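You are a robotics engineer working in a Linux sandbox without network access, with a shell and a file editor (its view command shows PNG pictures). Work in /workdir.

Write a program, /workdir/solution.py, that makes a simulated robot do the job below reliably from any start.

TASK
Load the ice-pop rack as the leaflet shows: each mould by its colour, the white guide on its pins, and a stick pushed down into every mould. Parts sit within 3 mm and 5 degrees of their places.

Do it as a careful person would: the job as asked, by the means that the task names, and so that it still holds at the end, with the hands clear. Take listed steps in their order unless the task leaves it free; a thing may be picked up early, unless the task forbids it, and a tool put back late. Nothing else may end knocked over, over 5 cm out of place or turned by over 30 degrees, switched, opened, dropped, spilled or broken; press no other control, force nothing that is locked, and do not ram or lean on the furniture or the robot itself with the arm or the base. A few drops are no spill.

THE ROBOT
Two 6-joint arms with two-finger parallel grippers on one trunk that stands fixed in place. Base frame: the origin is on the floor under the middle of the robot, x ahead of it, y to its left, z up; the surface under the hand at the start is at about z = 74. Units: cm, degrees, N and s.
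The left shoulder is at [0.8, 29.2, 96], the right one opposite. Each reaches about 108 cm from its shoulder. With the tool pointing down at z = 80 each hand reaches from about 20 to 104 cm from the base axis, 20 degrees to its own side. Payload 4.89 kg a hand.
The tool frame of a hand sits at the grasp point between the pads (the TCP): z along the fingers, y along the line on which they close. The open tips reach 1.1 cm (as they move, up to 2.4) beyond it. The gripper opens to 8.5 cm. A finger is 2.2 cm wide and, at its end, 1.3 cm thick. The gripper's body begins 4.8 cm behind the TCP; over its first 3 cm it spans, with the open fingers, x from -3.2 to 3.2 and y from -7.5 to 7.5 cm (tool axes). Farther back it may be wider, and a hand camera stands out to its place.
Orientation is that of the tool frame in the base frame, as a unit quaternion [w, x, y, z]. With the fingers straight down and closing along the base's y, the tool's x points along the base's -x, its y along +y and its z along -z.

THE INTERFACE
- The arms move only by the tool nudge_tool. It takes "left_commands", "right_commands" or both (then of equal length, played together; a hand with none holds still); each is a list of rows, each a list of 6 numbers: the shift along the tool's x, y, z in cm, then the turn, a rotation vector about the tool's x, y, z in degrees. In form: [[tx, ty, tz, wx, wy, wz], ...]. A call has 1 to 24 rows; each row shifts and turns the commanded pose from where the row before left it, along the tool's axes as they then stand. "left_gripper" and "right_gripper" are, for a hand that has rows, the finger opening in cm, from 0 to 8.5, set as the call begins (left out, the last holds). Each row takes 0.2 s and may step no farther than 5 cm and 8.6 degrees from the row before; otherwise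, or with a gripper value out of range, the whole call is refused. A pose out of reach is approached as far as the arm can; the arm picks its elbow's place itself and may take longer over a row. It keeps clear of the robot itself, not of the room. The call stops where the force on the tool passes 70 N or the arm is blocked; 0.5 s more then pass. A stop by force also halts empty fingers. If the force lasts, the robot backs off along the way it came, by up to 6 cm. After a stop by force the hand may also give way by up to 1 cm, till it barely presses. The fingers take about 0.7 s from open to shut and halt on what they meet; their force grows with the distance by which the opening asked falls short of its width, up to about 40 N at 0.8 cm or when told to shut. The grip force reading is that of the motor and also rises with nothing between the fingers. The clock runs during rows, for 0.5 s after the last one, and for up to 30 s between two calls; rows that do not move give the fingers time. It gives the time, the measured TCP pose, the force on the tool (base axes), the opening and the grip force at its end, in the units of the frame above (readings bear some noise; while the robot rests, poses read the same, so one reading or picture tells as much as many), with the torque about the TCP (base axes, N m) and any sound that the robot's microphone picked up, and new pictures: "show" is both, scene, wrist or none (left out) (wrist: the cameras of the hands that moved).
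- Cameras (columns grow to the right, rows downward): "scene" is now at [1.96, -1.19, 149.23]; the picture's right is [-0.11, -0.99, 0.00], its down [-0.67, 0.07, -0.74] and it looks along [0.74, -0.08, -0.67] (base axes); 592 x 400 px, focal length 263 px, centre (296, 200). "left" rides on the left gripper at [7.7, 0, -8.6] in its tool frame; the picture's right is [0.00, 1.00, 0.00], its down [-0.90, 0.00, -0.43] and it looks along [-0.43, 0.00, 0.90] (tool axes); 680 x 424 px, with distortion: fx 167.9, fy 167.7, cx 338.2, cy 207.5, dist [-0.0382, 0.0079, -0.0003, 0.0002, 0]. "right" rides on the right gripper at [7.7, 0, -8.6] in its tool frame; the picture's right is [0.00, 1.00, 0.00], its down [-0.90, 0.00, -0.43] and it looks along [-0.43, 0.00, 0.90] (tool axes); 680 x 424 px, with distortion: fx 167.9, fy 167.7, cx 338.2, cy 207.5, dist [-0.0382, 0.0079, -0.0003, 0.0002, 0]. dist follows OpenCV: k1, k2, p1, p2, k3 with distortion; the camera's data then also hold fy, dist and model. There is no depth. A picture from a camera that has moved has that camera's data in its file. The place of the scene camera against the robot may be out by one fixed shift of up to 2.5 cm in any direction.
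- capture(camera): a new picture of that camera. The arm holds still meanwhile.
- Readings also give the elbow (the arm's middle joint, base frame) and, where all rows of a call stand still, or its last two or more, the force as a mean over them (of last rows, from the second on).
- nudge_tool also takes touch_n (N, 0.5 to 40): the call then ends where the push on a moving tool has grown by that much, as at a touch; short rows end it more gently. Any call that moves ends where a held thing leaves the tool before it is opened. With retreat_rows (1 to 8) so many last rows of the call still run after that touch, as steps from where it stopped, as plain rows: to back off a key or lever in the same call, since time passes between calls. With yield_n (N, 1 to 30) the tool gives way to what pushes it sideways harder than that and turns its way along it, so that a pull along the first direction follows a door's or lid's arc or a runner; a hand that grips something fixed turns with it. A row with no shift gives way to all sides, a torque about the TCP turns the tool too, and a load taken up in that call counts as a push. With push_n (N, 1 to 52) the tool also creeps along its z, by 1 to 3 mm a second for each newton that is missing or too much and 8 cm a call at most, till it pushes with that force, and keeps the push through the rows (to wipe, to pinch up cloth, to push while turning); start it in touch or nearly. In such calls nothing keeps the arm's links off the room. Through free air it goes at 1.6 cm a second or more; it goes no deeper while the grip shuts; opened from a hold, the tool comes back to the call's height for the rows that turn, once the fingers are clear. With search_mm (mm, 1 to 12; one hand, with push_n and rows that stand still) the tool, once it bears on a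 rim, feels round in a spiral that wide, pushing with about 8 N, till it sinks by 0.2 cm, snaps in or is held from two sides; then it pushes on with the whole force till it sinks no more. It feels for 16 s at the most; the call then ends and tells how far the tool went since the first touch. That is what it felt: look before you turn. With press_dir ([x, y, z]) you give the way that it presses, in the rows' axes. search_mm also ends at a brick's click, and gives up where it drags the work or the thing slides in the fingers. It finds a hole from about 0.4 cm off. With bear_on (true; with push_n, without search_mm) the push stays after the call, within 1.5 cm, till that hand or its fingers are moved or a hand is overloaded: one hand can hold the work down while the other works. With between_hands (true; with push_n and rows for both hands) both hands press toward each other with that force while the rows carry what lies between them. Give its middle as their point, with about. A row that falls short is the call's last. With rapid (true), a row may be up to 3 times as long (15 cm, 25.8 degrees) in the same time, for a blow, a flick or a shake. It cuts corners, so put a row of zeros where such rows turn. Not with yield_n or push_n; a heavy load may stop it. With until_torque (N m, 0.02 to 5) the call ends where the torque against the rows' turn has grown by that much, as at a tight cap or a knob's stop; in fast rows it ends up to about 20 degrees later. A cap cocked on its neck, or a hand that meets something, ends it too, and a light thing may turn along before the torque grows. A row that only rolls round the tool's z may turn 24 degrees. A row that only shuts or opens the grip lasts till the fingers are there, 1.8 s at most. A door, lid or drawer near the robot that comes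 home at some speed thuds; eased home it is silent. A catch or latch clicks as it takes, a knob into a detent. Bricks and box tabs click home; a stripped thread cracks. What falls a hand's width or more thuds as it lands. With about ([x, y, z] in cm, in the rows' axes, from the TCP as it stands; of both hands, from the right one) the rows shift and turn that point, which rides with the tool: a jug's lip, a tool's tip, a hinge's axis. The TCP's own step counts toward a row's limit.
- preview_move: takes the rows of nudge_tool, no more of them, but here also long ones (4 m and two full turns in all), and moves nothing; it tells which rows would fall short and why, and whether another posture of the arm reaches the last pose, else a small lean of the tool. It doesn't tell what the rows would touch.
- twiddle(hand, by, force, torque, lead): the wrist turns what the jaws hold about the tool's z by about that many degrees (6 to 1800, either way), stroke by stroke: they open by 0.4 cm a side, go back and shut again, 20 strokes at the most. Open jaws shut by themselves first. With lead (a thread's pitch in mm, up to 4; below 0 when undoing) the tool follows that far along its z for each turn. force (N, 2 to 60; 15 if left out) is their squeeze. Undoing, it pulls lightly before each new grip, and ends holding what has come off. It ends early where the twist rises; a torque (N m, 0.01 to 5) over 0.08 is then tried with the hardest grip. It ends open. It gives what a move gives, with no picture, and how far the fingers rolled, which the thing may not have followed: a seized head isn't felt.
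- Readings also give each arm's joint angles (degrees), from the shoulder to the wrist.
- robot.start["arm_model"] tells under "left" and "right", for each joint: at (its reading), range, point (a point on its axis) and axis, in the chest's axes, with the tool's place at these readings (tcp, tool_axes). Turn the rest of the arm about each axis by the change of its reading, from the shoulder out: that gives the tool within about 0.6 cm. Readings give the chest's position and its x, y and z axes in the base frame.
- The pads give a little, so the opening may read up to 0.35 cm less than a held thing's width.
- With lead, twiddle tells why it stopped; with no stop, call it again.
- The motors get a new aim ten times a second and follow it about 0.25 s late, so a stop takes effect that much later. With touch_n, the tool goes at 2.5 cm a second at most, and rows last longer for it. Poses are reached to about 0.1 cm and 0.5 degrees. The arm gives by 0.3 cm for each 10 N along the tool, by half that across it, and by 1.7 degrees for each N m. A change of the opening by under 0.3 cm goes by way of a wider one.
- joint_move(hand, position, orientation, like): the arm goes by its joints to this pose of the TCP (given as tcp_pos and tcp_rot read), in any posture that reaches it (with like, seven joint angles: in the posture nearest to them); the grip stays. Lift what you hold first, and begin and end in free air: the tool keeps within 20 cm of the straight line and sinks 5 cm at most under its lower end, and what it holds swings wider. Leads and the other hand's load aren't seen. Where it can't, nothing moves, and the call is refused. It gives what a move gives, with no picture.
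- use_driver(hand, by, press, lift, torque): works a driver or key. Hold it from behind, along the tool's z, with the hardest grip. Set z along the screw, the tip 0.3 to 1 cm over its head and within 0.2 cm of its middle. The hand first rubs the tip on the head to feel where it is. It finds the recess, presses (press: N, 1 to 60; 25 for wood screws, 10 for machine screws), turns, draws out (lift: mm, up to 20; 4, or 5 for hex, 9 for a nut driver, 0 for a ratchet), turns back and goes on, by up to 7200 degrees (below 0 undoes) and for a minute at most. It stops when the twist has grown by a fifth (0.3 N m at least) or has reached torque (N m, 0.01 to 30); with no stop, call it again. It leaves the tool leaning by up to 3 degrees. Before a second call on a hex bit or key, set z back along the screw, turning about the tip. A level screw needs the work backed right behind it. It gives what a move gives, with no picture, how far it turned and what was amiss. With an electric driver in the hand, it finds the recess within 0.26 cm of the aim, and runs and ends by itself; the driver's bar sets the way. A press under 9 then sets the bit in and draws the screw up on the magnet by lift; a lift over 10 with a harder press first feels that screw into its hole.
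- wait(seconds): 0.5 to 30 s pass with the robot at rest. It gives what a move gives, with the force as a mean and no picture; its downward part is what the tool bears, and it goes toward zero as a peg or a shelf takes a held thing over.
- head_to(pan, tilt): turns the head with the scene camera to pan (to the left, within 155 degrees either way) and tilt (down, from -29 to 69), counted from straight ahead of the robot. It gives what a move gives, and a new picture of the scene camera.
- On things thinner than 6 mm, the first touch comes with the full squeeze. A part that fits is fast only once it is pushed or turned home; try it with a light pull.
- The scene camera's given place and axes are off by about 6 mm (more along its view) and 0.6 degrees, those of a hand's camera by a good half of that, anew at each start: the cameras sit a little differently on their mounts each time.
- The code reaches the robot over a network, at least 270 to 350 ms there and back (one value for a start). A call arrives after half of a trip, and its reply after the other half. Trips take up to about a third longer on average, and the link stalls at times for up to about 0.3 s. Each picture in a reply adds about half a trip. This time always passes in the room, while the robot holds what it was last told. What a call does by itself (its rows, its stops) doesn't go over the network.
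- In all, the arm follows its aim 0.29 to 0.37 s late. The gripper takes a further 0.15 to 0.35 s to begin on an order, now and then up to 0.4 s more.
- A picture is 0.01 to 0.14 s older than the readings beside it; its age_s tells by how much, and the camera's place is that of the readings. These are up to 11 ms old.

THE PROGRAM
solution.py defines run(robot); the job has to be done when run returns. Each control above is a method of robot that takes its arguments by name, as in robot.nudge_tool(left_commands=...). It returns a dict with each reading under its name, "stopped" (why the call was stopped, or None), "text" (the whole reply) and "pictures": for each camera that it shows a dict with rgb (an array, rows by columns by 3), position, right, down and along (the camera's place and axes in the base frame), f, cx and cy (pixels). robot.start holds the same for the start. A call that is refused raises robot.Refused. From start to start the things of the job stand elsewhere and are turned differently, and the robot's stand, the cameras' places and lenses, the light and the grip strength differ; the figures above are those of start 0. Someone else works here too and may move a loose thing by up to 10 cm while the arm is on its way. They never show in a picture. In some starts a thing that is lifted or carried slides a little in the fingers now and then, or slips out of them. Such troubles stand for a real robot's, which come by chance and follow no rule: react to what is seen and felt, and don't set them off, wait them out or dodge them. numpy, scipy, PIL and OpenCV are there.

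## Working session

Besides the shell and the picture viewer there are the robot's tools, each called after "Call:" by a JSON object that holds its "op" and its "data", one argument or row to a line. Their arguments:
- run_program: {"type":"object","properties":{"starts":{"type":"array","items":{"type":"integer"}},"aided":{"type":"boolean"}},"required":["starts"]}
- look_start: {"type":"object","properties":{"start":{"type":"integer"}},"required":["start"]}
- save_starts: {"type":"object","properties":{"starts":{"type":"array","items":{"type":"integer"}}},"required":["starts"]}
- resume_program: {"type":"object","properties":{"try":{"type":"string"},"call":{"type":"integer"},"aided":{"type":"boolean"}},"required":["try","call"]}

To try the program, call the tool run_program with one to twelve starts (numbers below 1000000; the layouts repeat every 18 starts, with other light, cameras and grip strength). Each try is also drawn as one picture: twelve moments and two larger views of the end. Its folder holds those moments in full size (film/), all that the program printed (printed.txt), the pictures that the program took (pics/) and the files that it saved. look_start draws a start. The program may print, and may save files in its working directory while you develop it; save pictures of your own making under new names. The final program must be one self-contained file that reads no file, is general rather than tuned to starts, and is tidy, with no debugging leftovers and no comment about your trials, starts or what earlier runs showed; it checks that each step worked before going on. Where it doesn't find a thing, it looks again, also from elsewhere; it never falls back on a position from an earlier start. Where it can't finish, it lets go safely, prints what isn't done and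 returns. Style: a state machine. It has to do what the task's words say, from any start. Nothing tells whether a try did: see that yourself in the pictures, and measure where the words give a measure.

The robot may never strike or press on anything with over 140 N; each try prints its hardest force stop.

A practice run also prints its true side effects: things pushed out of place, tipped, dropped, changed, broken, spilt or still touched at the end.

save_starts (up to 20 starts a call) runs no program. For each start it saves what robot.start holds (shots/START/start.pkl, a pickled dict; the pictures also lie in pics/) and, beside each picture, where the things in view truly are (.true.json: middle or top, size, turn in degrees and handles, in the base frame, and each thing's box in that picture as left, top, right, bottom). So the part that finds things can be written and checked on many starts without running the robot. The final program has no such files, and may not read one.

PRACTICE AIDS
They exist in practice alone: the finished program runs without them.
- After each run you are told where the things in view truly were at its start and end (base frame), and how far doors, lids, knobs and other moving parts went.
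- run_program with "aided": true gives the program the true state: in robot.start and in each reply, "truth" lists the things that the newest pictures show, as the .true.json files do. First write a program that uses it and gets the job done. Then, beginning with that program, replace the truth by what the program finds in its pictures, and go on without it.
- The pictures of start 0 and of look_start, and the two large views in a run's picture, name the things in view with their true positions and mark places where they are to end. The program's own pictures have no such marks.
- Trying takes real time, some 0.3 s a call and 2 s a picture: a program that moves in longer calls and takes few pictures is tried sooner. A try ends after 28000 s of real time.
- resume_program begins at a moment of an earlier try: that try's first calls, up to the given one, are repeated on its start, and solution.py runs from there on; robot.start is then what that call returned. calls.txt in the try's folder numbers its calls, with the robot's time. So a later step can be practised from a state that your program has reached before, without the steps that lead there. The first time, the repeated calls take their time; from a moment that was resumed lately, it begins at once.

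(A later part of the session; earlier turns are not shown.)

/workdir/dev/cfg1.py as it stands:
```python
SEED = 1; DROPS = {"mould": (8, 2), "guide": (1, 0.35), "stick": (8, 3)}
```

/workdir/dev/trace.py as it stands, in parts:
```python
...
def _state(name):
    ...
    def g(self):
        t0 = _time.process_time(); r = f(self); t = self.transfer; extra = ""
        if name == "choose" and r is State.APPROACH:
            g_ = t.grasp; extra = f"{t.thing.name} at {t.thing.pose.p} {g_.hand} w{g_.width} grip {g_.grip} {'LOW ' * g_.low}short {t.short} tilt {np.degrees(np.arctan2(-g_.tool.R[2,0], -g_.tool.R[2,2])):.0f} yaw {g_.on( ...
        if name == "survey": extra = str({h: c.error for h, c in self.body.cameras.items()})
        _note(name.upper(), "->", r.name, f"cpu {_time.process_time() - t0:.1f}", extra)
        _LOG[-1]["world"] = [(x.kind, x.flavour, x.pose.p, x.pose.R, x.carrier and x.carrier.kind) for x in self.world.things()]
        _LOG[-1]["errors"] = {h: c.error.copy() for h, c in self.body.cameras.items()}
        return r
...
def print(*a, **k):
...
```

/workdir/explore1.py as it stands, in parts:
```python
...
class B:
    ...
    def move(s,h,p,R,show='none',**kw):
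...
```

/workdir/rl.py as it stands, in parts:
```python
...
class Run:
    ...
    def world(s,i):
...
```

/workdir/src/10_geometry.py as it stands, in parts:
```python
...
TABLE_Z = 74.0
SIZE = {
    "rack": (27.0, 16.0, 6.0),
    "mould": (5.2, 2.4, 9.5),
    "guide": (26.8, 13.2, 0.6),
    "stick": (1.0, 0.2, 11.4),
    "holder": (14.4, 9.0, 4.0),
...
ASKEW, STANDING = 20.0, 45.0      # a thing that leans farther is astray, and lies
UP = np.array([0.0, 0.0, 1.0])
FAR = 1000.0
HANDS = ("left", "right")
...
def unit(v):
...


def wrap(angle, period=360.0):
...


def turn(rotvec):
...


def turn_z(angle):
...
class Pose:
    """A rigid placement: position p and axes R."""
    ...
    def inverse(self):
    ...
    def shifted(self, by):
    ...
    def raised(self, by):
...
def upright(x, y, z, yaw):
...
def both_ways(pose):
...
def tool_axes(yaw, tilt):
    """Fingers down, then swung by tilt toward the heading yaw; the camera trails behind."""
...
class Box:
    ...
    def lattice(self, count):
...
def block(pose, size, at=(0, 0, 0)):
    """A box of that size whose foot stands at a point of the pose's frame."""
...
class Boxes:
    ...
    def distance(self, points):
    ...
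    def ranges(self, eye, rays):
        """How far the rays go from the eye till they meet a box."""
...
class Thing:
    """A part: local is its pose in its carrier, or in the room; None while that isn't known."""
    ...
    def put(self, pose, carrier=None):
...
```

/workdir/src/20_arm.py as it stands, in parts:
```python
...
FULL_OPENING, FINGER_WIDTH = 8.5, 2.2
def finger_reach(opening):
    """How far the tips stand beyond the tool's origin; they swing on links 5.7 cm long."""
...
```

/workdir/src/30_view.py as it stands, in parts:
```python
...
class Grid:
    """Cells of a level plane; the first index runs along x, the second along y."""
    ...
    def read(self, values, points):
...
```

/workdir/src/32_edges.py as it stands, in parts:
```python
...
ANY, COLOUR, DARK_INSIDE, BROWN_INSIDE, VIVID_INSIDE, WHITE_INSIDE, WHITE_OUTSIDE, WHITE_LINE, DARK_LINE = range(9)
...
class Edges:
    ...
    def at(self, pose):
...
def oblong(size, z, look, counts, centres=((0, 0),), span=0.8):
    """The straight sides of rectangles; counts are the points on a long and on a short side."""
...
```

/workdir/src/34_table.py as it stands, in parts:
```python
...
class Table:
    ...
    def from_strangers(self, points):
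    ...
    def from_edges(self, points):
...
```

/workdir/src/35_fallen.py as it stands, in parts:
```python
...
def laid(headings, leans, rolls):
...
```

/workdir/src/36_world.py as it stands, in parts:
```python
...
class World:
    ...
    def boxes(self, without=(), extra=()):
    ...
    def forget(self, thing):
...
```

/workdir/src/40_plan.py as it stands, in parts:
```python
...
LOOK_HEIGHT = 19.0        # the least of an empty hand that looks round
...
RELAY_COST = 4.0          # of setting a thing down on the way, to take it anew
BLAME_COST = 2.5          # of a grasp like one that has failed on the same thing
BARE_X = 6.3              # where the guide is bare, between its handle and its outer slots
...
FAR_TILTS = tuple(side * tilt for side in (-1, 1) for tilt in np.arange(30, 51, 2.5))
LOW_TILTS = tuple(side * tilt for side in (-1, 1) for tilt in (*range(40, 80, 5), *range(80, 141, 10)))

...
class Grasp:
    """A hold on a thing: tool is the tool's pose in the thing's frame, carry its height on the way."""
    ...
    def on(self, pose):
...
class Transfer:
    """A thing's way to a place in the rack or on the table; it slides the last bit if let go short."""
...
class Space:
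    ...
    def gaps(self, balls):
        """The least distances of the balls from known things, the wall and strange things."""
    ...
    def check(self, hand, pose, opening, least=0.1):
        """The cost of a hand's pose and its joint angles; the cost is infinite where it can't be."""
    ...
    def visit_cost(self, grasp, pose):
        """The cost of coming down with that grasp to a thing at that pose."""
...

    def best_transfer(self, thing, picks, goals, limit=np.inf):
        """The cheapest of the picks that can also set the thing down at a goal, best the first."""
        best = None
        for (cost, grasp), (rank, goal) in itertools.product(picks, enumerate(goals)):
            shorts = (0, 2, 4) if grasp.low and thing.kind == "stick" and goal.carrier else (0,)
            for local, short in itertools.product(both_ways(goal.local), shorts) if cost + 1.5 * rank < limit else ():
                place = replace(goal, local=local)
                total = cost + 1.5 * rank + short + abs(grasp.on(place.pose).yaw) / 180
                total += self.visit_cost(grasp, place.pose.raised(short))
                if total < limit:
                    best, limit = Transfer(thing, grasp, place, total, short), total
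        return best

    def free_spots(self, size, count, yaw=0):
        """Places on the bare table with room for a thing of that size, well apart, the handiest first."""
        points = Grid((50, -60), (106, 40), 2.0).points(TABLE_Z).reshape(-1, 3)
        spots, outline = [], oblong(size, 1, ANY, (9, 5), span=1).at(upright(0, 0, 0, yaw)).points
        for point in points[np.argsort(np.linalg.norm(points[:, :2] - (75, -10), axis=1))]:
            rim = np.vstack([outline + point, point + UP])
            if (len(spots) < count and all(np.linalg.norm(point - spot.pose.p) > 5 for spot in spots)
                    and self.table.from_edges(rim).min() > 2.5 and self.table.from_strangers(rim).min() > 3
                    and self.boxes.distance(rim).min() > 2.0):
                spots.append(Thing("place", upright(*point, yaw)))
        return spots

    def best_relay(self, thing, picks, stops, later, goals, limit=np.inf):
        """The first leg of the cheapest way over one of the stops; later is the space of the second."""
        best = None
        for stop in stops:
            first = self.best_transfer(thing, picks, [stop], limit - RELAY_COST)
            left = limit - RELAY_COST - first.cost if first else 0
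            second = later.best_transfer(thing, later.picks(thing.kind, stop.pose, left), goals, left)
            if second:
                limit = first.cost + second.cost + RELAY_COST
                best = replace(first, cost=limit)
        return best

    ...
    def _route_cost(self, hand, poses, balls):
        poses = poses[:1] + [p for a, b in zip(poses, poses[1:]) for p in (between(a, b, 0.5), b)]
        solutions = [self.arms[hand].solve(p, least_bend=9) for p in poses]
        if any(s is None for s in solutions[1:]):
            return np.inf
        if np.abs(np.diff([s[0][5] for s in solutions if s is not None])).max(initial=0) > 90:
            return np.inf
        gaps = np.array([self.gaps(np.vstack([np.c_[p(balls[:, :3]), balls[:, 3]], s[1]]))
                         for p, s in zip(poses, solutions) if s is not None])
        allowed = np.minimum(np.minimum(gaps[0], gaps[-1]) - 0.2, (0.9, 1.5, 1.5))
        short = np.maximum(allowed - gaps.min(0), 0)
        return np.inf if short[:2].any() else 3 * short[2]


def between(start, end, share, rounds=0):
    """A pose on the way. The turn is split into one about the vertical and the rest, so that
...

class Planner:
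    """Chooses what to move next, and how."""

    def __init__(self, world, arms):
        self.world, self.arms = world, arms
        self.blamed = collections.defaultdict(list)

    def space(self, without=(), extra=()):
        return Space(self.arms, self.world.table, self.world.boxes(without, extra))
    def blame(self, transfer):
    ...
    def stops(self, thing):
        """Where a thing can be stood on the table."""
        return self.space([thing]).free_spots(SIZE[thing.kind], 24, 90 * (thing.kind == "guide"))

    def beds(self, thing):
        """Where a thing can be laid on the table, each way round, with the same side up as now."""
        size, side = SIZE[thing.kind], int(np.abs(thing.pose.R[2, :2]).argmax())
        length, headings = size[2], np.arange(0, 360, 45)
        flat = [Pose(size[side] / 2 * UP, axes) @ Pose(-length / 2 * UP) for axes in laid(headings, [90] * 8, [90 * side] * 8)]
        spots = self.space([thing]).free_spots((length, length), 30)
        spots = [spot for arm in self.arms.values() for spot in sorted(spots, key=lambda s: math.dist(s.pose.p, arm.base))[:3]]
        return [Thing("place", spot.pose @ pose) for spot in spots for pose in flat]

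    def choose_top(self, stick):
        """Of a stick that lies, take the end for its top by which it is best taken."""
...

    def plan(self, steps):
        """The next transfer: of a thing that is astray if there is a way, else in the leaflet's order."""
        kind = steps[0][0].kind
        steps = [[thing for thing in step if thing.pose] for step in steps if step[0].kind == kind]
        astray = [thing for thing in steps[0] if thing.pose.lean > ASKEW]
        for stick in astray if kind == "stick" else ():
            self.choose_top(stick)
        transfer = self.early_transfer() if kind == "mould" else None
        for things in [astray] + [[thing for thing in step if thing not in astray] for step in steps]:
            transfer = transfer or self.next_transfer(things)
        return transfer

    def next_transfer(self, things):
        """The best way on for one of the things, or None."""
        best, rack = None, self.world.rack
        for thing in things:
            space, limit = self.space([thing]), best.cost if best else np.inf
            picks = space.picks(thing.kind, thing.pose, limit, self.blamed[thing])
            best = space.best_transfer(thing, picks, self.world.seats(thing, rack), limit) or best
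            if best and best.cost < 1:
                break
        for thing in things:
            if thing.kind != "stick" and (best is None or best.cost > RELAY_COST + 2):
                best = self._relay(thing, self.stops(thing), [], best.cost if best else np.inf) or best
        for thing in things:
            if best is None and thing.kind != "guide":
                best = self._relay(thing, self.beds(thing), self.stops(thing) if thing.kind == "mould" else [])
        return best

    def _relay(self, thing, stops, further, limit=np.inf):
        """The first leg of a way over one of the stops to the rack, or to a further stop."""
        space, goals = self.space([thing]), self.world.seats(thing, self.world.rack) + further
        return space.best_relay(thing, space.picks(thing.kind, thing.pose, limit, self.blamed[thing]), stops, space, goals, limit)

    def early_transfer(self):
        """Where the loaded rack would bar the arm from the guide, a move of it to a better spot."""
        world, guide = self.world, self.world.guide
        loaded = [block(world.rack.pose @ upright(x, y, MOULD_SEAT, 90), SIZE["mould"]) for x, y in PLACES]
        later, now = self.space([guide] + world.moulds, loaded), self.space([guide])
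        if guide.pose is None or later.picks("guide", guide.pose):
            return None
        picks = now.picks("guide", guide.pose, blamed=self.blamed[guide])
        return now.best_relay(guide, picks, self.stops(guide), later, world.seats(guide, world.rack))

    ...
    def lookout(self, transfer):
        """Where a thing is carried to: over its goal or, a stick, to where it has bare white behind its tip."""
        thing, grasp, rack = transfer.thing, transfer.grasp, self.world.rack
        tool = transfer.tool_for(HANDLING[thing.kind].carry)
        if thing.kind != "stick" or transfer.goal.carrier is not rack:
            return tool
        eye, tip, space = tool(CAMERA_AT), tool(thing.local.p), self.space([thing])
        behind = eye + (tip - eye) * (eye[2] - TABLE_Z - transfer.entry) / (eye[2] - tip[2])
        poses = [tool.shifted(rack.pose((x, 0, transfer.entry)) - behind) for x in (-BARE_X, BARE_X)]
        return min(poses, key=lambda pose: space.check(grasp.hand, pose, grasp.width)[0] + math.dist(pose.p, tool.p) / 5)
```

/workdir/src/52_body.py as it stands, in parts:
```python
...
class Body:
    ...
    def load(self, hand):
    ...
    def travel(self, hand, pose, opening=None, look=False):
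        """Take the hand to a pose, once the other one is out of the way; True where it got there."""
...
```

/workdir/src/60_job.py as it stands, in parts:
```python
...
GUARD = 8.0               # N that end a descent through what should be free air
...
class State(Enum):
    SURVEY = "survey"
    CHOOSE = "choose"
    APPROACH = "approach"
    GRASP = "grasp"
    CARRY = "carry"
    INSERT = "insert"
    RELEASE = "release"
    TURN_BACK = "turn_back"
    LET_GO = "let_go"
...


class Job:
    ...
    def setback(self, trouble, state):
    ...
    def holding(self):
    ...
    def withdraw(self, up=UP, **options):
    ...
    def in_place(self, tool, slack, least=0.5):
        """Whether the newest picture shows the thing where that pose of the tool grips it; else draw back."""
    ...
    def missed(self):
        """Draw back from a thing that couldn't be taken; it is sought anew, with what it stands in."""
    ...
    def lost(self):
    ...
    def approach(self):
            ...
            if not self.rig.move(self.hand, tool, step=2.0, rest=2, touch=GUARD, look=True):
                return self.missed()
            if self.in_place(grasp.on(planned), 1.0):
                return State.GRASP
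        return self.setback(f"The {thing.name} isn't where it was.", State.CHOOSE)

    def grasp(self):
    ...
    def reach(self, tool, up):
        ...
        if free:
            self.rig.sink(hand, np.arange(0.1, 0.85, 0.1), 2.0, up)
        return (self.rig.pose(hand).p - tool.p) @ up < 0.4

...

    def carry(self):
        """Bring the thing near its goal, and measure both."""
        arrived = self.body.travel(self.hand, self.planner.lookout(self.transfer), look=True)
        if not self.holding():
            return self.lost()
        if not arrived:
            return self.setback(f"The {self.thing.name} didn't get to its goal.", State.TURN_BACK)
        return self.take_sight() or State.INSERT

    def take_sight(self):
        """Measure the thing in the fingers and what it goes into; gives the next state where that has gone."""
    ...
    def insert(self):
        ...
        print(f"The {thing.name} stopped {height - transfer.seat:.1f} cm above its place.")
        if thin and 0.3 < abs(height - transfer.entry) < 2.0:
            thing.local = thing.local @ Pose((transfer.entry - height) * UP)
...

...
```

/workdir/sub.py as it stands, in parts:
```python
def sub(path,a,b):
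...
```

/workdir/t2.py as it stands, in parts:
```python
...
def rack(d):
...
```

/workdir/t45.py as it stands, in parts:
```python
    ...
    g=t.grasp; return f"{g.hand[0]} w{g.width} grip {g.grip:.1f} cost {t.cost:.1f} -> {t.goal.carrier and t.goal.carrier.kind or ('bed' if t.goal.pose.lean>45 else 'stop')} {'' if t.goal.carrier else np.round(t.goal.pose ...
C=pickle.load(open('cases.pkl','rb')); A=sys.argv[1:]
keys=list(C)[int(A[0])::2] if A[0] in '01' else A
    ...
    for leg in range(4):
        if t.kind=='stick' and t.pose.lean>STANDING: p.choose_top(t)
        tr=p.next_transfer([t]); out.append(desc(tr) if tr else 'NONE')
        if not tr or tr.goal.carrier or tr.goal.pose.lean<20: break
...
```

View /tmp/a.png

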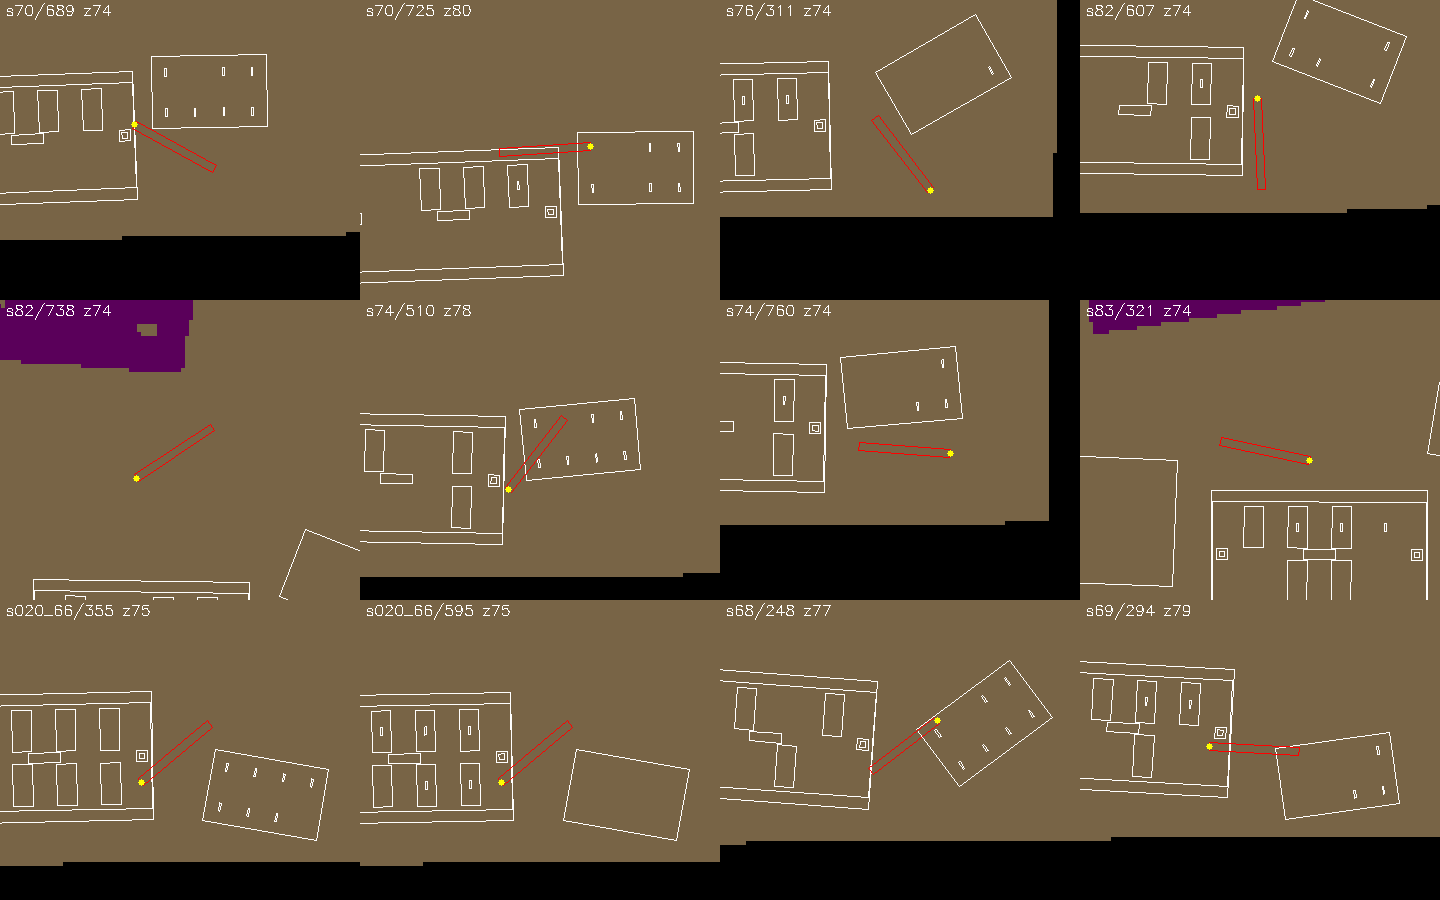

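```bash
cd /workdir && cat > /tmp/e5.py <<'EOF'
exec(open('/workdir/sub.py').read())
P='src/40_plan.py'
s=open(P).read()
a=s.index('    def beds(self, thing):'); b=s.index('    def early_transfer(self):')
s=s[:a]+'''    def plan(self, steps):
        """The next transfer: of a thing that is astray if there is a way, else in the leaflet's order."""
        kind = steps[0][0].kind
        steps = [[thing for thing in step if thing.pose] for step in steps if step[0].kind == kind]
        astray = [thing for thing in steps[0] if thing.pose.lean > ASKEW and kind != "guide"]
        transfer = self.early_transfer() if kind == "mould" else None
        for thing in astray:
            transfer = transfer or self.rescue(thing)
        for step in steps:
            transfer = transfer or self.next_transfer([thing for thing in step if thing not in astray])
        return transfer

    def next_transfer(self, things, limit=np.inf):
        """The best way on for one of the things: straight into the rack, or first stood on the table."""
        best = None
        for relayed, thing in itertools.product((False, True), things):
            if limit < (RELAY_COST + 2 if relayed else 1) or (relayed and thing.kind == "stick"):
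                continue
            space, seats = self.space([thing]), self.world.seats(thing, self.world.rack)
            picks = space.picks(thing.kind, thing.pose, limit, self.blamed[thing])
            way = (space.best_relay(thing, picks, self.stops(thing), space, seats, limit) if relayed
                   else space.best_transfer(thing, picks, seats, limit))
            best, limit = (way, way.cost) if way else (best, limit)
        return best

    def rescue(self, thing):
        """The best way on for a thing that is astray. Either end of a stick that lies may become its top."""
        best, limit, chosen = None, np.inf, thing.pose
        flipped = thing.pose @ Pose(SIZE[thing.kind][2] * UP, turn([180, 0, 0]))
        ends = [chosen, flipped] if thing.kind == "stick" and chosen.lean > STANDING else [chosen]
        for way, end in itertools.product(("carry", "drag", "lay")[:WAYS], ends):
            thing.put(end)
            if way == "carry" or limit > 2 * RELAY_COST + 2:
                transfer = self.next_transfer([thing], limit) if way == "carry" else self.shift(thing, way == "drag", limit)
                best, limit, chosen = (transfer, transfer.cost, end) if transfer else (best, limit, chosen)
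        thing.put(chosen)
        return best

    def shift(self, thing, dragged, limit):
        """A way to drag a thing that lies, or to lay it down, where it can be taken well."""
        space, blamed = self.space([thing]), self.blamed[thing]
        goals = self.world.seats(thing, self.world.rack) + (self.stops(thing) if thing.kind == "mould" else [])
        picks = space.presses(thing, blamed) if dragged else space.picks(thing.kind, thing.pose, limit, blamed)
        return space.best_relay(thing, picks, space.slides(thing) if dragged else space.beds(thing), space, goals, limit)

'''+s[b:]
s=s.replace('''class Planner:''','''WAYS = 3
class Planner:''')
open(P,'w').write(s)
sub(P,'''    def best_transfer(self, thing, picks, goals, limit=np.inf):
''','''    def presses(self, thing, blamed):
        """Like picks, for the shut fingers that press on a thing from above to drag it."""
        pose, size, picks = thing.pose, SIZE[thing.kind], []
        rise = np.abs(pose.R[2, :2]) @ size[:2] / 2 + 0.3
        for hand, grip, yaw, tilt in itertools.product(HANDS, np.linspace(1.2, size[2] - 1.2, 5), range(0, 360, 20), PRESS_TILTS):
            axes = tool_axes(yaw, tilt)
            tool = Pose(pose(grip * UP) + rise * UP - axes @ (np.sign(tilt) * FINGER_WIDTH / 2, 0, finger_reach(0)), axes)
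            cost = abs(tilt) / 25 + abs(grip - size[2] / 2) / 3 + abs(wrap(yaw)) / 180
            grasp = Grasp(hand, pose.inverse() @ tool, grip, 0, 0, TABLE_Z + LOOK_HEIGHT + 2, True, cost)
            picks.append((cost + self.visit_cost(grasp, pose) + BLAME_COST * sum(map(grasp.resembles, blamed)), grasp))
        return sorted((pick for pick in picks if np.isfinite(pick[0])), key=lambda pick: pick[0])[:60]

    def floor(self, points):
        """The height of the table, or of the known thing on it, under each point."""
        eye = points[0] + FAR / 2 * UP
        rays = unit(points - eye)
        return np.maximum(eye[2] + self.boxes.ranges(eye, rays) * rays[:, 2], TABLE_Z)

    def slides(self, thing):
        """Where a thing that lies can be dragged to without meeting anything or falling, the nearest first."""
        balls, middle = thing.boxes()[0].balls(), thing.pose([SIZE[thing.kind][2] / 2 * UP])

        def margins(shift):
            centres = balls[:, :3] + shift
            return np.array([(self.boxes.distance(centres + 0.5 * UP) - balls[:, 3]).min(), self.table.from_edges(centres).min() - 3,
                             self.table.from_strangers(centres).min() - 3, self.floor(middle + shift)[0] - self.floor(middle)[0] + 1])

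        least, shifts = np.minimum(margins(0) - 0.1, (0.3, 0, 0, 0)), []
        for heading in range(0, 360, 30):
            way = [turn_z(heading) @ (length, 0, 0) for length in range(1, 17)]
            shifts += list(itertools.takewhile(lambda shift: (margins(shift) >= least).all(), way))[3::4]
        return [Thing("place", thing.pose.shifted(shift)) for shift in sorted(shifts, key=np.linalg.norm)]

    def beds(self, thing):
        """Level places where a thing can be laid, with the same side up as now, the handiest first."""
        size, side, beds = SIZE[thing.kind], int(np.abs(thing.pose.R[2, :2]).argmax()), []
        points = Grid((52, -56), (100, 44), 3.0).points(TABLE_Z).reshape(-1, 3)
        points = sorted(points, key=lambda point: min(math.dist(point, arm.base) for arm in self.arms.values()))
        for axes in laid(np.arange(0, 360, 45), [90] * 8, [90 * side] * 8):
            flat, found = Pose(size[side] / 2 * UP, axes) @ Pose(-size[2] / 2 * UP), []
            under = Box(block(flat, size).pose, np.array(size) / 2 + 1.2).lattice(5)
            for point in points:
                if len(found) < 6 and all(math.dist(point[:2], other[:2]) > 10 for other in found):
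                    floor = self.floor(under + point)
                    if (np.ptp(floor) < 0.7 and self.table.from_edges(under + point).min() > 2
                            and self.table.from_strangers(under + point).min() > 2):
                        found.append(np.r_[point[:2], floor.max()])
            beds += [Thing("place", flat.shifted(point)) for point in found]
        return beds

    def best_transfer(self, thing, picks, goals, limit=np.inf):
''')
sub(P,'''                if total < limit:
                    best, limit = Transfer''','''                if total < limit and not grasp.width:
                    total += self.check(grasp.hand, grasp.on(between(thing.pose, place.pose, 0.5)), 0)[0]
                if total < limit:
                    best, limit = Transfer''')
sub(P,'''LOW_TILTS = ''','''PRESS_TILTS = (-30, -15, 15, 30, 45, 60)
LOW_TILTS = ''')
sub(P,'''    def free_spots(self, size, count, yaw=0):
        """Places on the bare table with room for a thing of that size, well apart, the handiest first."""
        points = Grid((50, -60), (106, 40), 2.0).points(TABLE_Z).reshape(-1, 3)
        spots, outline = [], oblong(size, 1, ANY, (9, 5), span=1).at(upright(0, 0, 0, yaw)).points
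''','''    def free_spots(self, kind, count=24):
        """Places on the bare table where a thing has room to stand, well apart, the handiest first."""
        points = Grid((50, -60), (106, 40), 2.0).points(TABLE_Z).reshape(-1, 3)
        spots, yaw = [], 90 if kind == "guide" else 0
        outline = oblong(SIZE[kind], 1, ANY, (9, 5), span=1).at(upright(0, 0, 0, yaw)).points
''')
sub(P,'''free_spots(SIZE[thing.kind], 24, 90 * (thing.kind == "guide"))''','''free_spots(thing.kind)''')
sub(P,'''        allowed = np.minimum(np.minimum(gaps[0], gaps[-1]) - 0.2, (0.9, 1.5, 1.5))
''','''        allowed = np.min([gaps[0] - 0.2, np.maximum(gaps[-1] - 0.2, (0, 0.3, -FAR)), (0.9, 1.5, 1.5)], 0)
''')
sub(P,'''        poses = [tool.shifted(rack.pose((x, 0, transfer.entry)) - behind) for x in (-BARE_X, BARE_X)]
        return min(poses, key=lambda pose: space.check(grasp.hand, pose, grasp.width)[0] + math.dist(pose.p, tool.p) / 5)
''','''        poses = [tool.shifted(rack.pose((x, 0, transfer.entry)) - behind) for x in (-BARE_X, BARE_X)]
        costs = [space.check(grasp.hand, pose, grasp.width)[0] + math.dist(pose.p, tool.p) / 5 for pose in poses]
        return poses[np.argmin(costs)] if np.isfinite(min(costs)) else tool
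''')
sub('t45.py','''        if t.kind=='stick' and t.pose.lean>STANDING: p.choose_top(t)
        tr=p.next_transfer([t])''','''        tr=p.rescue(t)''')
sub('t45.py','''A=sys.argv[1:]''','''A=sys.argv[1:]; import os; WAYS=int(os.environ.get('WAYS',3))''')
EOF
python3 /tmp/e5.py; python3 -c "
exec(open('/workdir/load.py').read())
a=tool_axes(0,30); print(a[:,0],a[:,2])"
export OMP_NUM_THREADS=1; (WAYS=2 timeout 560 python3 t45.py s70/689 s70/725 s76/311 s82/607 s82/738 s74/510 s74/760 s83/321 s020_66/355 s68/248 s69/294 s74/546 s82/643 > /tmp/s0.txt 2>&1 & WAYS=2 timeout 560 python3 t45.py m66/504 m68/53 m68/94 m72/199 m76/70 m76/159 m82/440 m67/37 m67/477 m69/178 m74/57 m83/83 m83/124 m020_76/74 m020_76/100 m020_76/197 > /tmp/s1.txt 2>&1; wait; cat /tmp/s0.txt /tmp/s1.txt)
```

```text
[-0.87  0.   -0.5 ] [ 0.5   0.   -0.87]
s70/689 [ 76. -31.  74.] r w0 grip 3.5 cost 26.8 -> bed [ 72. -38.  74.]  | r w1.0 grip 5.7 cost 19.8 -> rack  4 21s
s70/725 [ 85. -24.  80.] NONE 4s
s76/311 [ 72. -36.  74.] r w0 grip 10.2 cost 24.4 -> bed [ 72. -32.  74.]  | r w1.0 grip 10.4 cost 17.0 -> rack  2 19s
s82/607 [ 77. -43.  74.] r w0 grip 10.2 cost 11.1 -> bed [ 77. -51.  74.]  | r w1.0 grip 10.4 cost 2.9 -> rack   12s
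s82/738 [105. -32.  74.] NONE 1s
s74/510 [ 79. -36.  78.] NONE 3s
s74/760 [ 73. -42.  74.] r w0 grip 5.7 cost 11.8 -> bed [ 69. -49.  74.]  | r w1.0 grip 10.4 cost 4.8 -> rack  2 17s
s83/321 [ 90. -22.  74.] r w0 grip 1.2 cost 10.8 -> bed [ 94. -24.  74.]  | r w1.0 grip 10.4 cost 1.8 -> rack   6s
s020_66/355 [ 68. -43.  75.] r w0 grip 1.2 cost 17.2 -> bed [ 79. -49.  75.]  | r w1.0 grip 10.4 cost 7.5 -> rack   22s
s68/248 [ 85. -35.  77.] r w0 grip 5.7 cost 12.5 -> bed [ 81. -35.  77.]  | r w1.0 grip 8.9 cost 5.7 -> rack   5s
s69/294 [ 70. -30.  79.] r w0 grip 5.7 cost 6.4 -> bed [ 66. -37.  79.]  | l w1.0 grip 10.4 cost 0.9 -> rack   8s
s74/546 [ 79. -36.  78.] r w0 grip 10.2 cost 25.3 -> bed [ 83. -36.  78.]  | r w1.0 grip 5.7 cost 18.6 -> rack  4 13s
s82/643 [ 95. -39.  74.] r w0 grip 5.7 cost 11.8 -> bed [ 99. -33.  74.]  | r w1.0 grip 10.4 cost 3.1 -> rack   8s
m66/504 [72. -8. 78.] l w0 grip 4.8 cost 8.0 -> bed [64. -8. 78.]  | r w5.2 grip 8.4 cost 5.7 -> stop [62. 14. 79.]  24s
m68/53 [79. 15. 75.] l w0 grip 1.2 cost 45.8 -> bed [79. 19. 75.]  | l w5.2 grip 4.5 cost 29.7 -> stop [78. 30. 79.]  14s
m68/94 [95.  0. 79.] NONE 3s
m72/199 [ 92. -13.  77.] NONE 13s
m76/70 [99. 12. 75.] NONE 2s
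m76/159 [103.  20.  75.] NONE 8s
m82/440 [102. -19.  76.] NONE 8s
m67/37 [71. -9. 81.] l w0 grip 4.8 cost 5.7 -> bed [ 75. -11.  81.]  | r w5.2 grip 8.4 cost 1.1 -> rack   13s
m67/477 [ 70. -10.  81.] l w0 grip 4.8 cost 7.0 -> bed [ 62. -24.  81.]  | r w5.2 grip 8.4 cost 2.4 -> rack   19s
m69/178 [ 64. -31.  75.] NONE 3s
m74/57 [ 73. -14.  81.] l w0 grip 4.8 cost 8.1 -> bed [ 70. -12.  81.]  | r w5.2 grip 8.4 cost 4.5 -> stop [70. 28. 79.]  16s
m83/83 [ 79. -13.  76.] NONE 6s
m83/124 [72. -7. 76.] NONE 5s
m020_76/74 [82. -4. 81.] NONE 4s
m020_76/100 [ 94. -34.  75.] NONE 12s
m020_76/197 [95. -4. 76.] NONE 7s
```

```bash
cd /workdir && export OMP_NUM_THREADS=1; (timeout 560 python3 t45.py s70/689 s70/725 s76/311 s82/738 s74/510 s74/546 m020_76/74 m020_76/100 > /tmp/s0.txt 2>&1 & timeout 560 python3 t45.py m68/53 m68/94 m72/199 m76/70 m76/159 m82/440 m69/178 m83/83 m83/124  m020_76/197 > /tmp/s1.txt 2>&1; wait; cat /tmp/s0.txt /tmp/s1.txt); python3 t46.py m68/94 m76/70 m76/159 m82/440 m69/178 m83/83 m020_76/74 m020_76/197
```

```text
s70/689 [ 76. -31.  74.] r w0 grip 3.5 cost 26.8 -> bed [ 72. -38.  74.]  | r w1.0 grip 10.4 cost 11.7 -> bed [76. -5. 85.]  | r w1.0 grip 10.4 cost 1.4 -> rack   36s
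s70/725 [ 85. -24.  80.] r w1.0 grip 10.4 cost 14.2 -> bed [ 76. -17.  85.]  | r w1.0 grip 10.4 cost 2.5 -> rack   15s
s76/311 [ 72. -36.  74.] r w1.0 grip 10.4 cost 14.3 -> bed [ 76. -20.  85.]  | r w1.0 grip 10.4 cost 3.0 -> rack   26s
s82/738 [105. -32.  74.] NONE 5s
s74/510 [ 79. -36.  78.] NONE 7s
s74/546 [ 79. -36.  78.] r w1.0 grip 8.9 cost 13.6 -> bed [ 79. -14.  85.]  | l w1.0 grip 10.4 cost 2.6 -> rack   15s
m020_76/74 [82. -4. 81.] r w5.2 grip 2.0 cost 37.7 -> bed [ 73. -20.  81.]  | l w0 grip 4.8 cost 8.7 -> bed [ 69. -13.  81.]  | r w5.2 grip 8.4 cost 5.4 -> stop [ 88. -30.  79.]  46s
m020_76/100 [ 94. -34.  75.] NONE 19s
m68/53 [79. 15. 75.] l w5.2 grip 2.0 cost 27.0 -> bed [ 85. -20.  81.]  | r w5.2 grip 8.4 cost 4.1 -> rack   17s
m68/94 [95.  0. 79.] r w5.2 grip 8.4 cost 10.7 -> bed [ 85. -23.  81.]  | r w5.2 grip 8.4 cost 6.4 -> stop [78.  0. 79.]  12s
m72/199 [ 92. -13.  77.] r w2.4 grip 8.4 cost 11.0 -> bed [ 73. -26.  83.]  | l w2.4 grip 8.4 cost 1.5 -> rack   20s
m76/70 [99. 12. 75.] NONE 5s
m76/159 [103.  20.  75.] NONE 12s
m82/440 [102. -19.  76.] NONE 11s
m69/178 [ 64. -31.  75.] NONE 7s
m83/83 [ 79. -13.  76.] NONE 11s
m83/124 [72. -7. 76.] NONE 9s
m020_76/197 [95. -4. 76.] NONE 14s
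```

View /tmp/a.png

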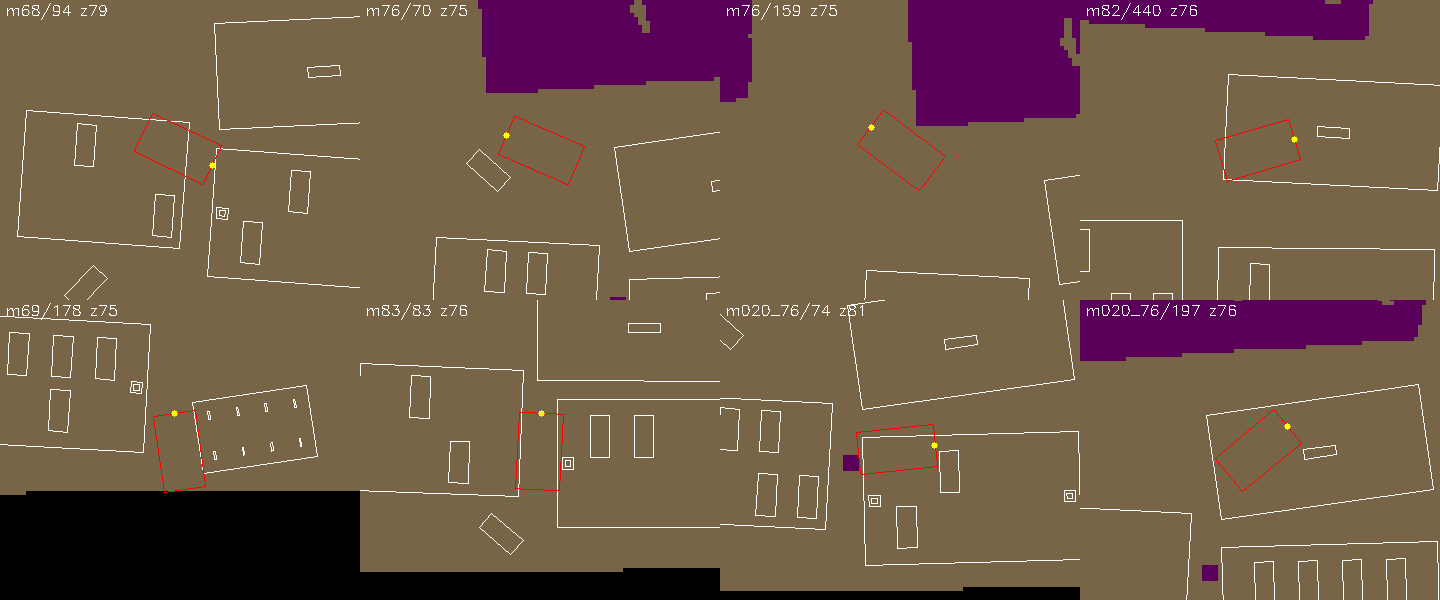

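```bash
cd /workdir && cat > /tmp/e6.py <<'EOF'
exec(open('/workdir/sub.py').read())
P='src/40_plan.py'
sub(P,'WAYS = 3\n','')
sub(P,'("carry", "drag", "lay")[:WAYS]','("carry", "drag", "lay")')
s=open(P).read()
a=s.index('    def best_transfer(self'); b=s.index('    def free_spots(')
s=s[:a]+'''    def best_transfer(self, thing, picks, goals, limit=np.inf):
        """The cheapest of the picks that can also set the thing down at a goal; of seats, best the first."""
        best = None
        extras = [1.5 * rank if goal.carrier else RELAY_COST * (1 + (goal.pose.lean > STANDING)) for rank, goal in enumerate(goals)]
        for (cost, grasp), (extra, goal) in itertools.product(picks, zip(extras, goals)):
            shorts = (0, 2, 4) if grasp.low and thing.kind == "stick" and goal.carrier else (0,)
            for local, short in itertools.product(both_ways(goal.local), shorts) if cost + extra < limit else ():
                place = replace(goal, local=local)
                total = cost + extra + 1.5 * short + abs(grasp.on(place.pose).yaw) / 180
                total += self.visit_cost(grasp, place.pose.raised(short))
                if total < limit and not grasp.width:
                    total += self.check(grasp.hand, grasp.on(between(thing.pose, place.pose, 0.5)), 0)[0]
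                if total < limit:
                    best, limit = Transfer(thing, grasp, place, total, short), total
        return best

'''+s[b:]
open(P,'w').write(s)
sub(P,'''            first = self.best_transfer(thing, picks, [stop], limit - RELAY_COST)
            left = limit - RELAY_COST - first.cost if first else 0
''','''            first = self.best_transfer(thing, picks, [stop], limit)
            left = limit - first.cost if first else 0
''')
sub(P,'''                limit = first.cost + second.cost + RELAY_COST
''','''                limit = first.cost + second.cost
''')
sub(P,'''        space, blamed = self.space([thing]), self.blamed[thing]
        goals = self.world.seats(thing, self.world.rack) + (self.stops(thing) if thing.kind == "mould" else [])
        picks = space.presses(thing, blamed) if dragged else space.picks(thing.kind, thing.pose, limit, blamed)
        return space.best_relay(thing, picks, space.slides(thing) if dragged else space.beds(thing), space, goals, limit)
''','''        space, blamed = self.space([thing]), self.blamed[thing]
        goals = self.world.seats(thing, self.world.rack) + (self.stops(thing)[:12] if thing.kind == "mould" else [])
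        beds = space.beds(thing)
        if dragged:
            return space.best_relay(thing, space.presses(thing, blamed), space.slides(thing), space, goals + beds[::3], limit)
        return space.best_relay(thing, space.picks(thing.kind, thing.pose, limit, blamed), beds, space, goals, limit)
''')
sub(P,'''itertools.product(("carry", "drag", "lay"), ends)''','''itertools.product(("carry", "lay", "drag"), ends)''')
J='src/60_job.py'
sub(J,'''    CARRY = "carry"
''','''    DRAG = "drag"
    CARRY = "carry"
''')
sub(J,'''            return self.missed()
        if not self.in_place(tool, 0.5, least=0.3):
''','''            return self.missed()
        if not grasp.width:
            return State.DRAG
        if not self.in_place(tool, 0.5, least=0.3):
''')
sub(J,'np.arange(0.1, 0.85, 0.1)','np.arange(0.1, 1.25, 0.1)')
sub(J,'''    def carry(self):
        """Bring the thing near its goal, and measure both."""
        arrived = self.body.travel(self.hand, self.planner.lookout(self.transfer), look=True)
        if not self.holding():
            return self.lost()
        if not arrived:
            return self.setback(f"The {self.thing.name} didn't get to its goal.", State.TURN_BACK)
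        return self.take_sight() or State.INSERT
''','''    def drag(self):
        """Press on the thing with the shut fingers and draw it along; then it is sought anew."""
        thing, goal = self.thing, self.transfer.goal
        pressing = self.rig.aim[self.hand].raised(-0.15)
        self.rig.move(self.hand, pressing, rest=2)
        self.rig.move(self.hand, pressing.shifted(goal.pose.p - thing.pose.p), step=0.5, touch=GUARD)
        self.withdraw()
        self.planner.blame(self.transfer)
        thing.put(goal.pose)
        self.world.forget(thing)
        return self.setback(f"The {thing.name} had to be dragged.", State.CHOOSE)

    def carry(self):
        """Bring the thing near its goal and measure both; once more where it had moved in the fingers."""
        for _ in range(3):
            arrived = self.body.travel(self.hand, self.planner.lookout(self.transfer), look=True)
            if not self.holding():
                return self.lost()
            if not arrived:
                return self.setback(f"The {self.thing.name} didn't get to its goal.", State.TURN_BACK)
            foot, trouble = self.thing.local.p, self.take_sight()
            if trouble or math.dist(foot, self.thing.local.p) < 0.8:
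                return trouble or State.INSERT
        return State.INSERT
''')
sub(J,'''        if thin and 0.3 < abs(height - transfer.entry) < 2.0:''','''        if thin and 0.6 < abs(height - transfer.entry + 0.3) < 2.3:''')
EOF
python3 /tmp/e6.py;  export OMP_NUM_THREADS=1; (timeout 570 python3 t45.py 0 > /tmp/s0.txt 2>&1 & timeout 570 python3 t45.py 1 > /tmp/s1.txt 2>&1; wait; cat /tmp/s0.txt /tmp/s1.txt | grep -v -E "^[^|]*cost [0-6]\.[0-9] -> (rack|stop)[^|]*$"; cat /tmp/s0.txt /tmp/s1.txt | wc -l)
```

```text
m66/504 [72. -8. 78.] r w5.2 grip 2.0 cost 11.6 -> stop [84. -4. 79.]  17s
m68/94 [95.  0. 79.] r w5.2 grip 8.4 cost 17.2 -> bed [ 85. -23.  81.]  | r w5.2 grip 8.4 cost 6.4 -> stop [78.  0. 79.]  17s
m72/199 [ 92. -13.  77.] r w2.4 grip 8.4 cost 15.0 -> bed [ 73. -26.  83.]  | l w2.4 grip 8.4 cost 1.5 -> rack   19s
m76/70 [99. 12. 75.] l w0 grip 1.2 cost 33.6 -> bed [96. 10. 75.]  | r w5.2 grip 2.0 cost 32.1 -> bed [ 76. -20.  81.]  | r w5.2 grip 8.4 cost 10.8 -> stop [ 88. -30.  79.]  32s
m82/440 [102. -19.  76.] NONE 17s
m67/477 [ 70. -10.  81.] l w0 grip 4.8 cost 11.0 -> bed [ 62. -24.  81.]  | r w5.2 grip 8.4 cost 2.4 -> rack   34s
m69/178 [ 64. -31.  75.] NONE 9s
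m74/381 [74. 27. 75.] l w5.2 grip 8.4 cost 17.4 -> stop [70. 28. 79.]  31s
m83/124 [72. -7. 76.] NONE 13s
s70/725 [ 85. -24.  80.] r w1.0 grip 10.4 cost 18.2 -> bed [ 76. -17.  85.]  | r w1.0 grip 10.4 cost 2.5 -> rack   15s
s82/643 [ 95. -39.  74.] r w0 grip 5.7 cost 15.8 -> bed [ 99. -33.  74.]  | r w1.0 grip 10.4 cost 3.1 -> rack   25s
s74/546 [ 79. -36.  78.] r w1.0 grip 8.9 cost 17.6 -> bed [ 79. -14.  85.]  | l w1.0 grip 10.4 cost 2.6 -> rack   15s
s74/760 [ 73. -42.  74.] r w0 grip 5.7 cost 16.8 -> bed [ 69. -49.  74.]  | r w1.0 grip 10.4 cost 5.8 -> rack  2 22s
s020_66/355 [ 68. -43.  75.] r w0 grip 1.2 cost 21.2 -> bed [ 79. -49.  75.]  | r w1.0 grip 10.4 cost 7.5 -> rack   24s
s020_66/470 [ 68. -43.  75.] r w0 grip 1.2 cost 19.8 -> bed [ 79. -49.  75.]  | r w1.0 grip 10.4 cost 6.0 -> rack   22s
s020_66/603 [ 68. -43.  75.] r w0 grip 3.5 cost 14.5 -> bed [ 84. -43.  75.]  | r w1.0 grip 10.4 cost 3.5 -> rack   28s
m020_71/221 [117.  26.  75.] NONE 6s
m020_76/100 [ 94. -34.  75.] NONE 19s
m020_79/186 [93. -7. 76.] r w5.2 grip 6.8 cost 11.5 -> stop [80. 26. 79.]  10s
m68/53 [79. 15. 75.] l w0 grip 1.2 cost 27.8 -> bed [81. 19. 75.]  | l w0 grip 4.8 cost 26.3 -> bed [81. 27. 75.]  | l w5.2 grip 2.0 cost 30.0 -> bed [79. 28. 75.]  | l w5.2 grip 8.4 cost 14.0 -> stop [78. 18. 79.]  75s
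m76/159 [103.  20.  75.] l w0 grip 4.8 cost 26.2 -> bed [95. 20. 75.]  | l w5.2 grip 4.5 cost 23.5 -> bed [73. 34. 75.]  | l w5.2 grip 8.4 cost 6.7 -> stop [74. 30. 79.]  52s
m67/37 [71. -9. 81.] l w0 grip 4.8 cost 9.7 -> bed [ 75. -11.  81.]  | r w5.2 grip 8.4 cost 1.1 -> rack   21s
m74/57 [ 73. -14.  81.] l w0 grip 4.8 cost 13.1 -> bed [ 70. -12.  81.]  | r w5.2 grip 8.4 cost 4.5 -> stop [70. 28. 79.]  20s
m83/83 [ 79. -13.  76.] NONE 13s
s68/248 [ 85. -35.  77.] r w0 grip 5.7 cost 16.5 -> bed [ 81. -35.  77.]  | r w1.0 grip 8.9 cost 5.7 -> rack   17s
s70/689 [ 76. -31.  74.] r w0 grip 8.0 cost 24.3 -> bed [ 72. -33.  74.]  | r w1.0 grip 10.4 cost 15.8 -> bed [ 76. -17.  85.]  | r w1.0 grip 10.4 cost 1.4 -> rack   38s
s76/236 [ 65. -38.  74.] r w1.0 grip 10.4 cost 12.6 -> rack   23s
s76/311 [ 72. -36.  74.] r w1.0 grip 10.4 cost 18.3 -> bed [ 76. -20.  85.]  | r w1.0 grip 10.4 cost 3.0 -> rack   26s
s82/607 [ 77. -43.  74.] r w0 grip 10.2 cost 15.1 -> bed [ 77. -51.  74.]  | r w1.0 grip 10.4 cost 2.9 -> rack   17s
s82/738 [105. -32.  74.] NONE 10s
s69/294 [ 70. -30.  79.] r w0 grip 5.7 cost 10.4 -> bed [ 66. -37.  79.]  | l w1.0 grip 10.4 cost 0.9 -> rack   22s
s74/510 [ 79. -36.  78.] NONE 11s
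s74/938 [ 78. -37.  78.] r w1.0 grip 10.4 cost 12.5 -> rack   10s
s83/214 [ 79. -34.  85.] r w1.0 grip 10.4 cost 9.5 -> rack   2s
s83/321 [ 90. -22.  74.] r w0 grip 1.2 cost 14.8 -> bed [ 94. -24.  74.]  | r w1.0 grip 10.4 cost 1.8 -> rack   11s
s020_66/595 [ 68. -43.  75.] r w0 grip 5.7 cost 13.2 -> bed [ 84. -43.  75.]  | r w1.0 grip 10.4 cost 3.5 -> rack   22s
m020_71/116 [72. -8. 77.] l w0 grip 8.3 cost 12.2 -> stop [70. -5. 77.]  | l w5.2 grip 8.4 cost 6.5 -> stop [70. 14. 79.]  30s
m020_76/74 [82. -4. 81.] r w5.2 grip 2.0 cost 32.2 -> bed [ 73. -20.  81.]  | r w5.2 grip 4.5 cost 12.2 -> stop [ 92. -36.  79.]  37s
m020_76/197 [95. -4. 76.] r w0 grip 4.8 cost 28.0 -> bed [95.  4. 76.]  | l w5.2 grip 8.4 cost 25.1 -> bed [73. 34. 75.]  | l w5.2 grip 8.4 cost 6.7 -> stop [80. 30. 79.]  37s
74
```

```bash
cd /workdir && python3 - <<'EOF'
exec(open('/workdir/sub.py').read())
sub('src/40_plan.py','''            way = [turn_z(heading) @ (length, 0, 0) for length in range(1, 17)]
''','''            way = [length * turn_z(heading) @ unit(thing.pose.R[:, 2] * [1, 1, 0]) for length in range(1, 17)]
''')
sub('dev/trace.py','''{t.goal.local.p}"''','''{t.goal.local.p} lean {t.goal.pose.lean:.0f}"''')
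EOF
export OMP_NUM_THREADS=1; python3 t45.py m83/83 m69/178 s74/510; ./build.sh dev/trace.py dev/cfg1.py dev/drop3.py
```

```text
m83/83 [ 79. -13.  76.] NONE 10s
m69/178 [ 64. -31.  75.] NONE 7s
s74/510 [ 79. -36.  78.] NONE 9s
2223 solution.py
```

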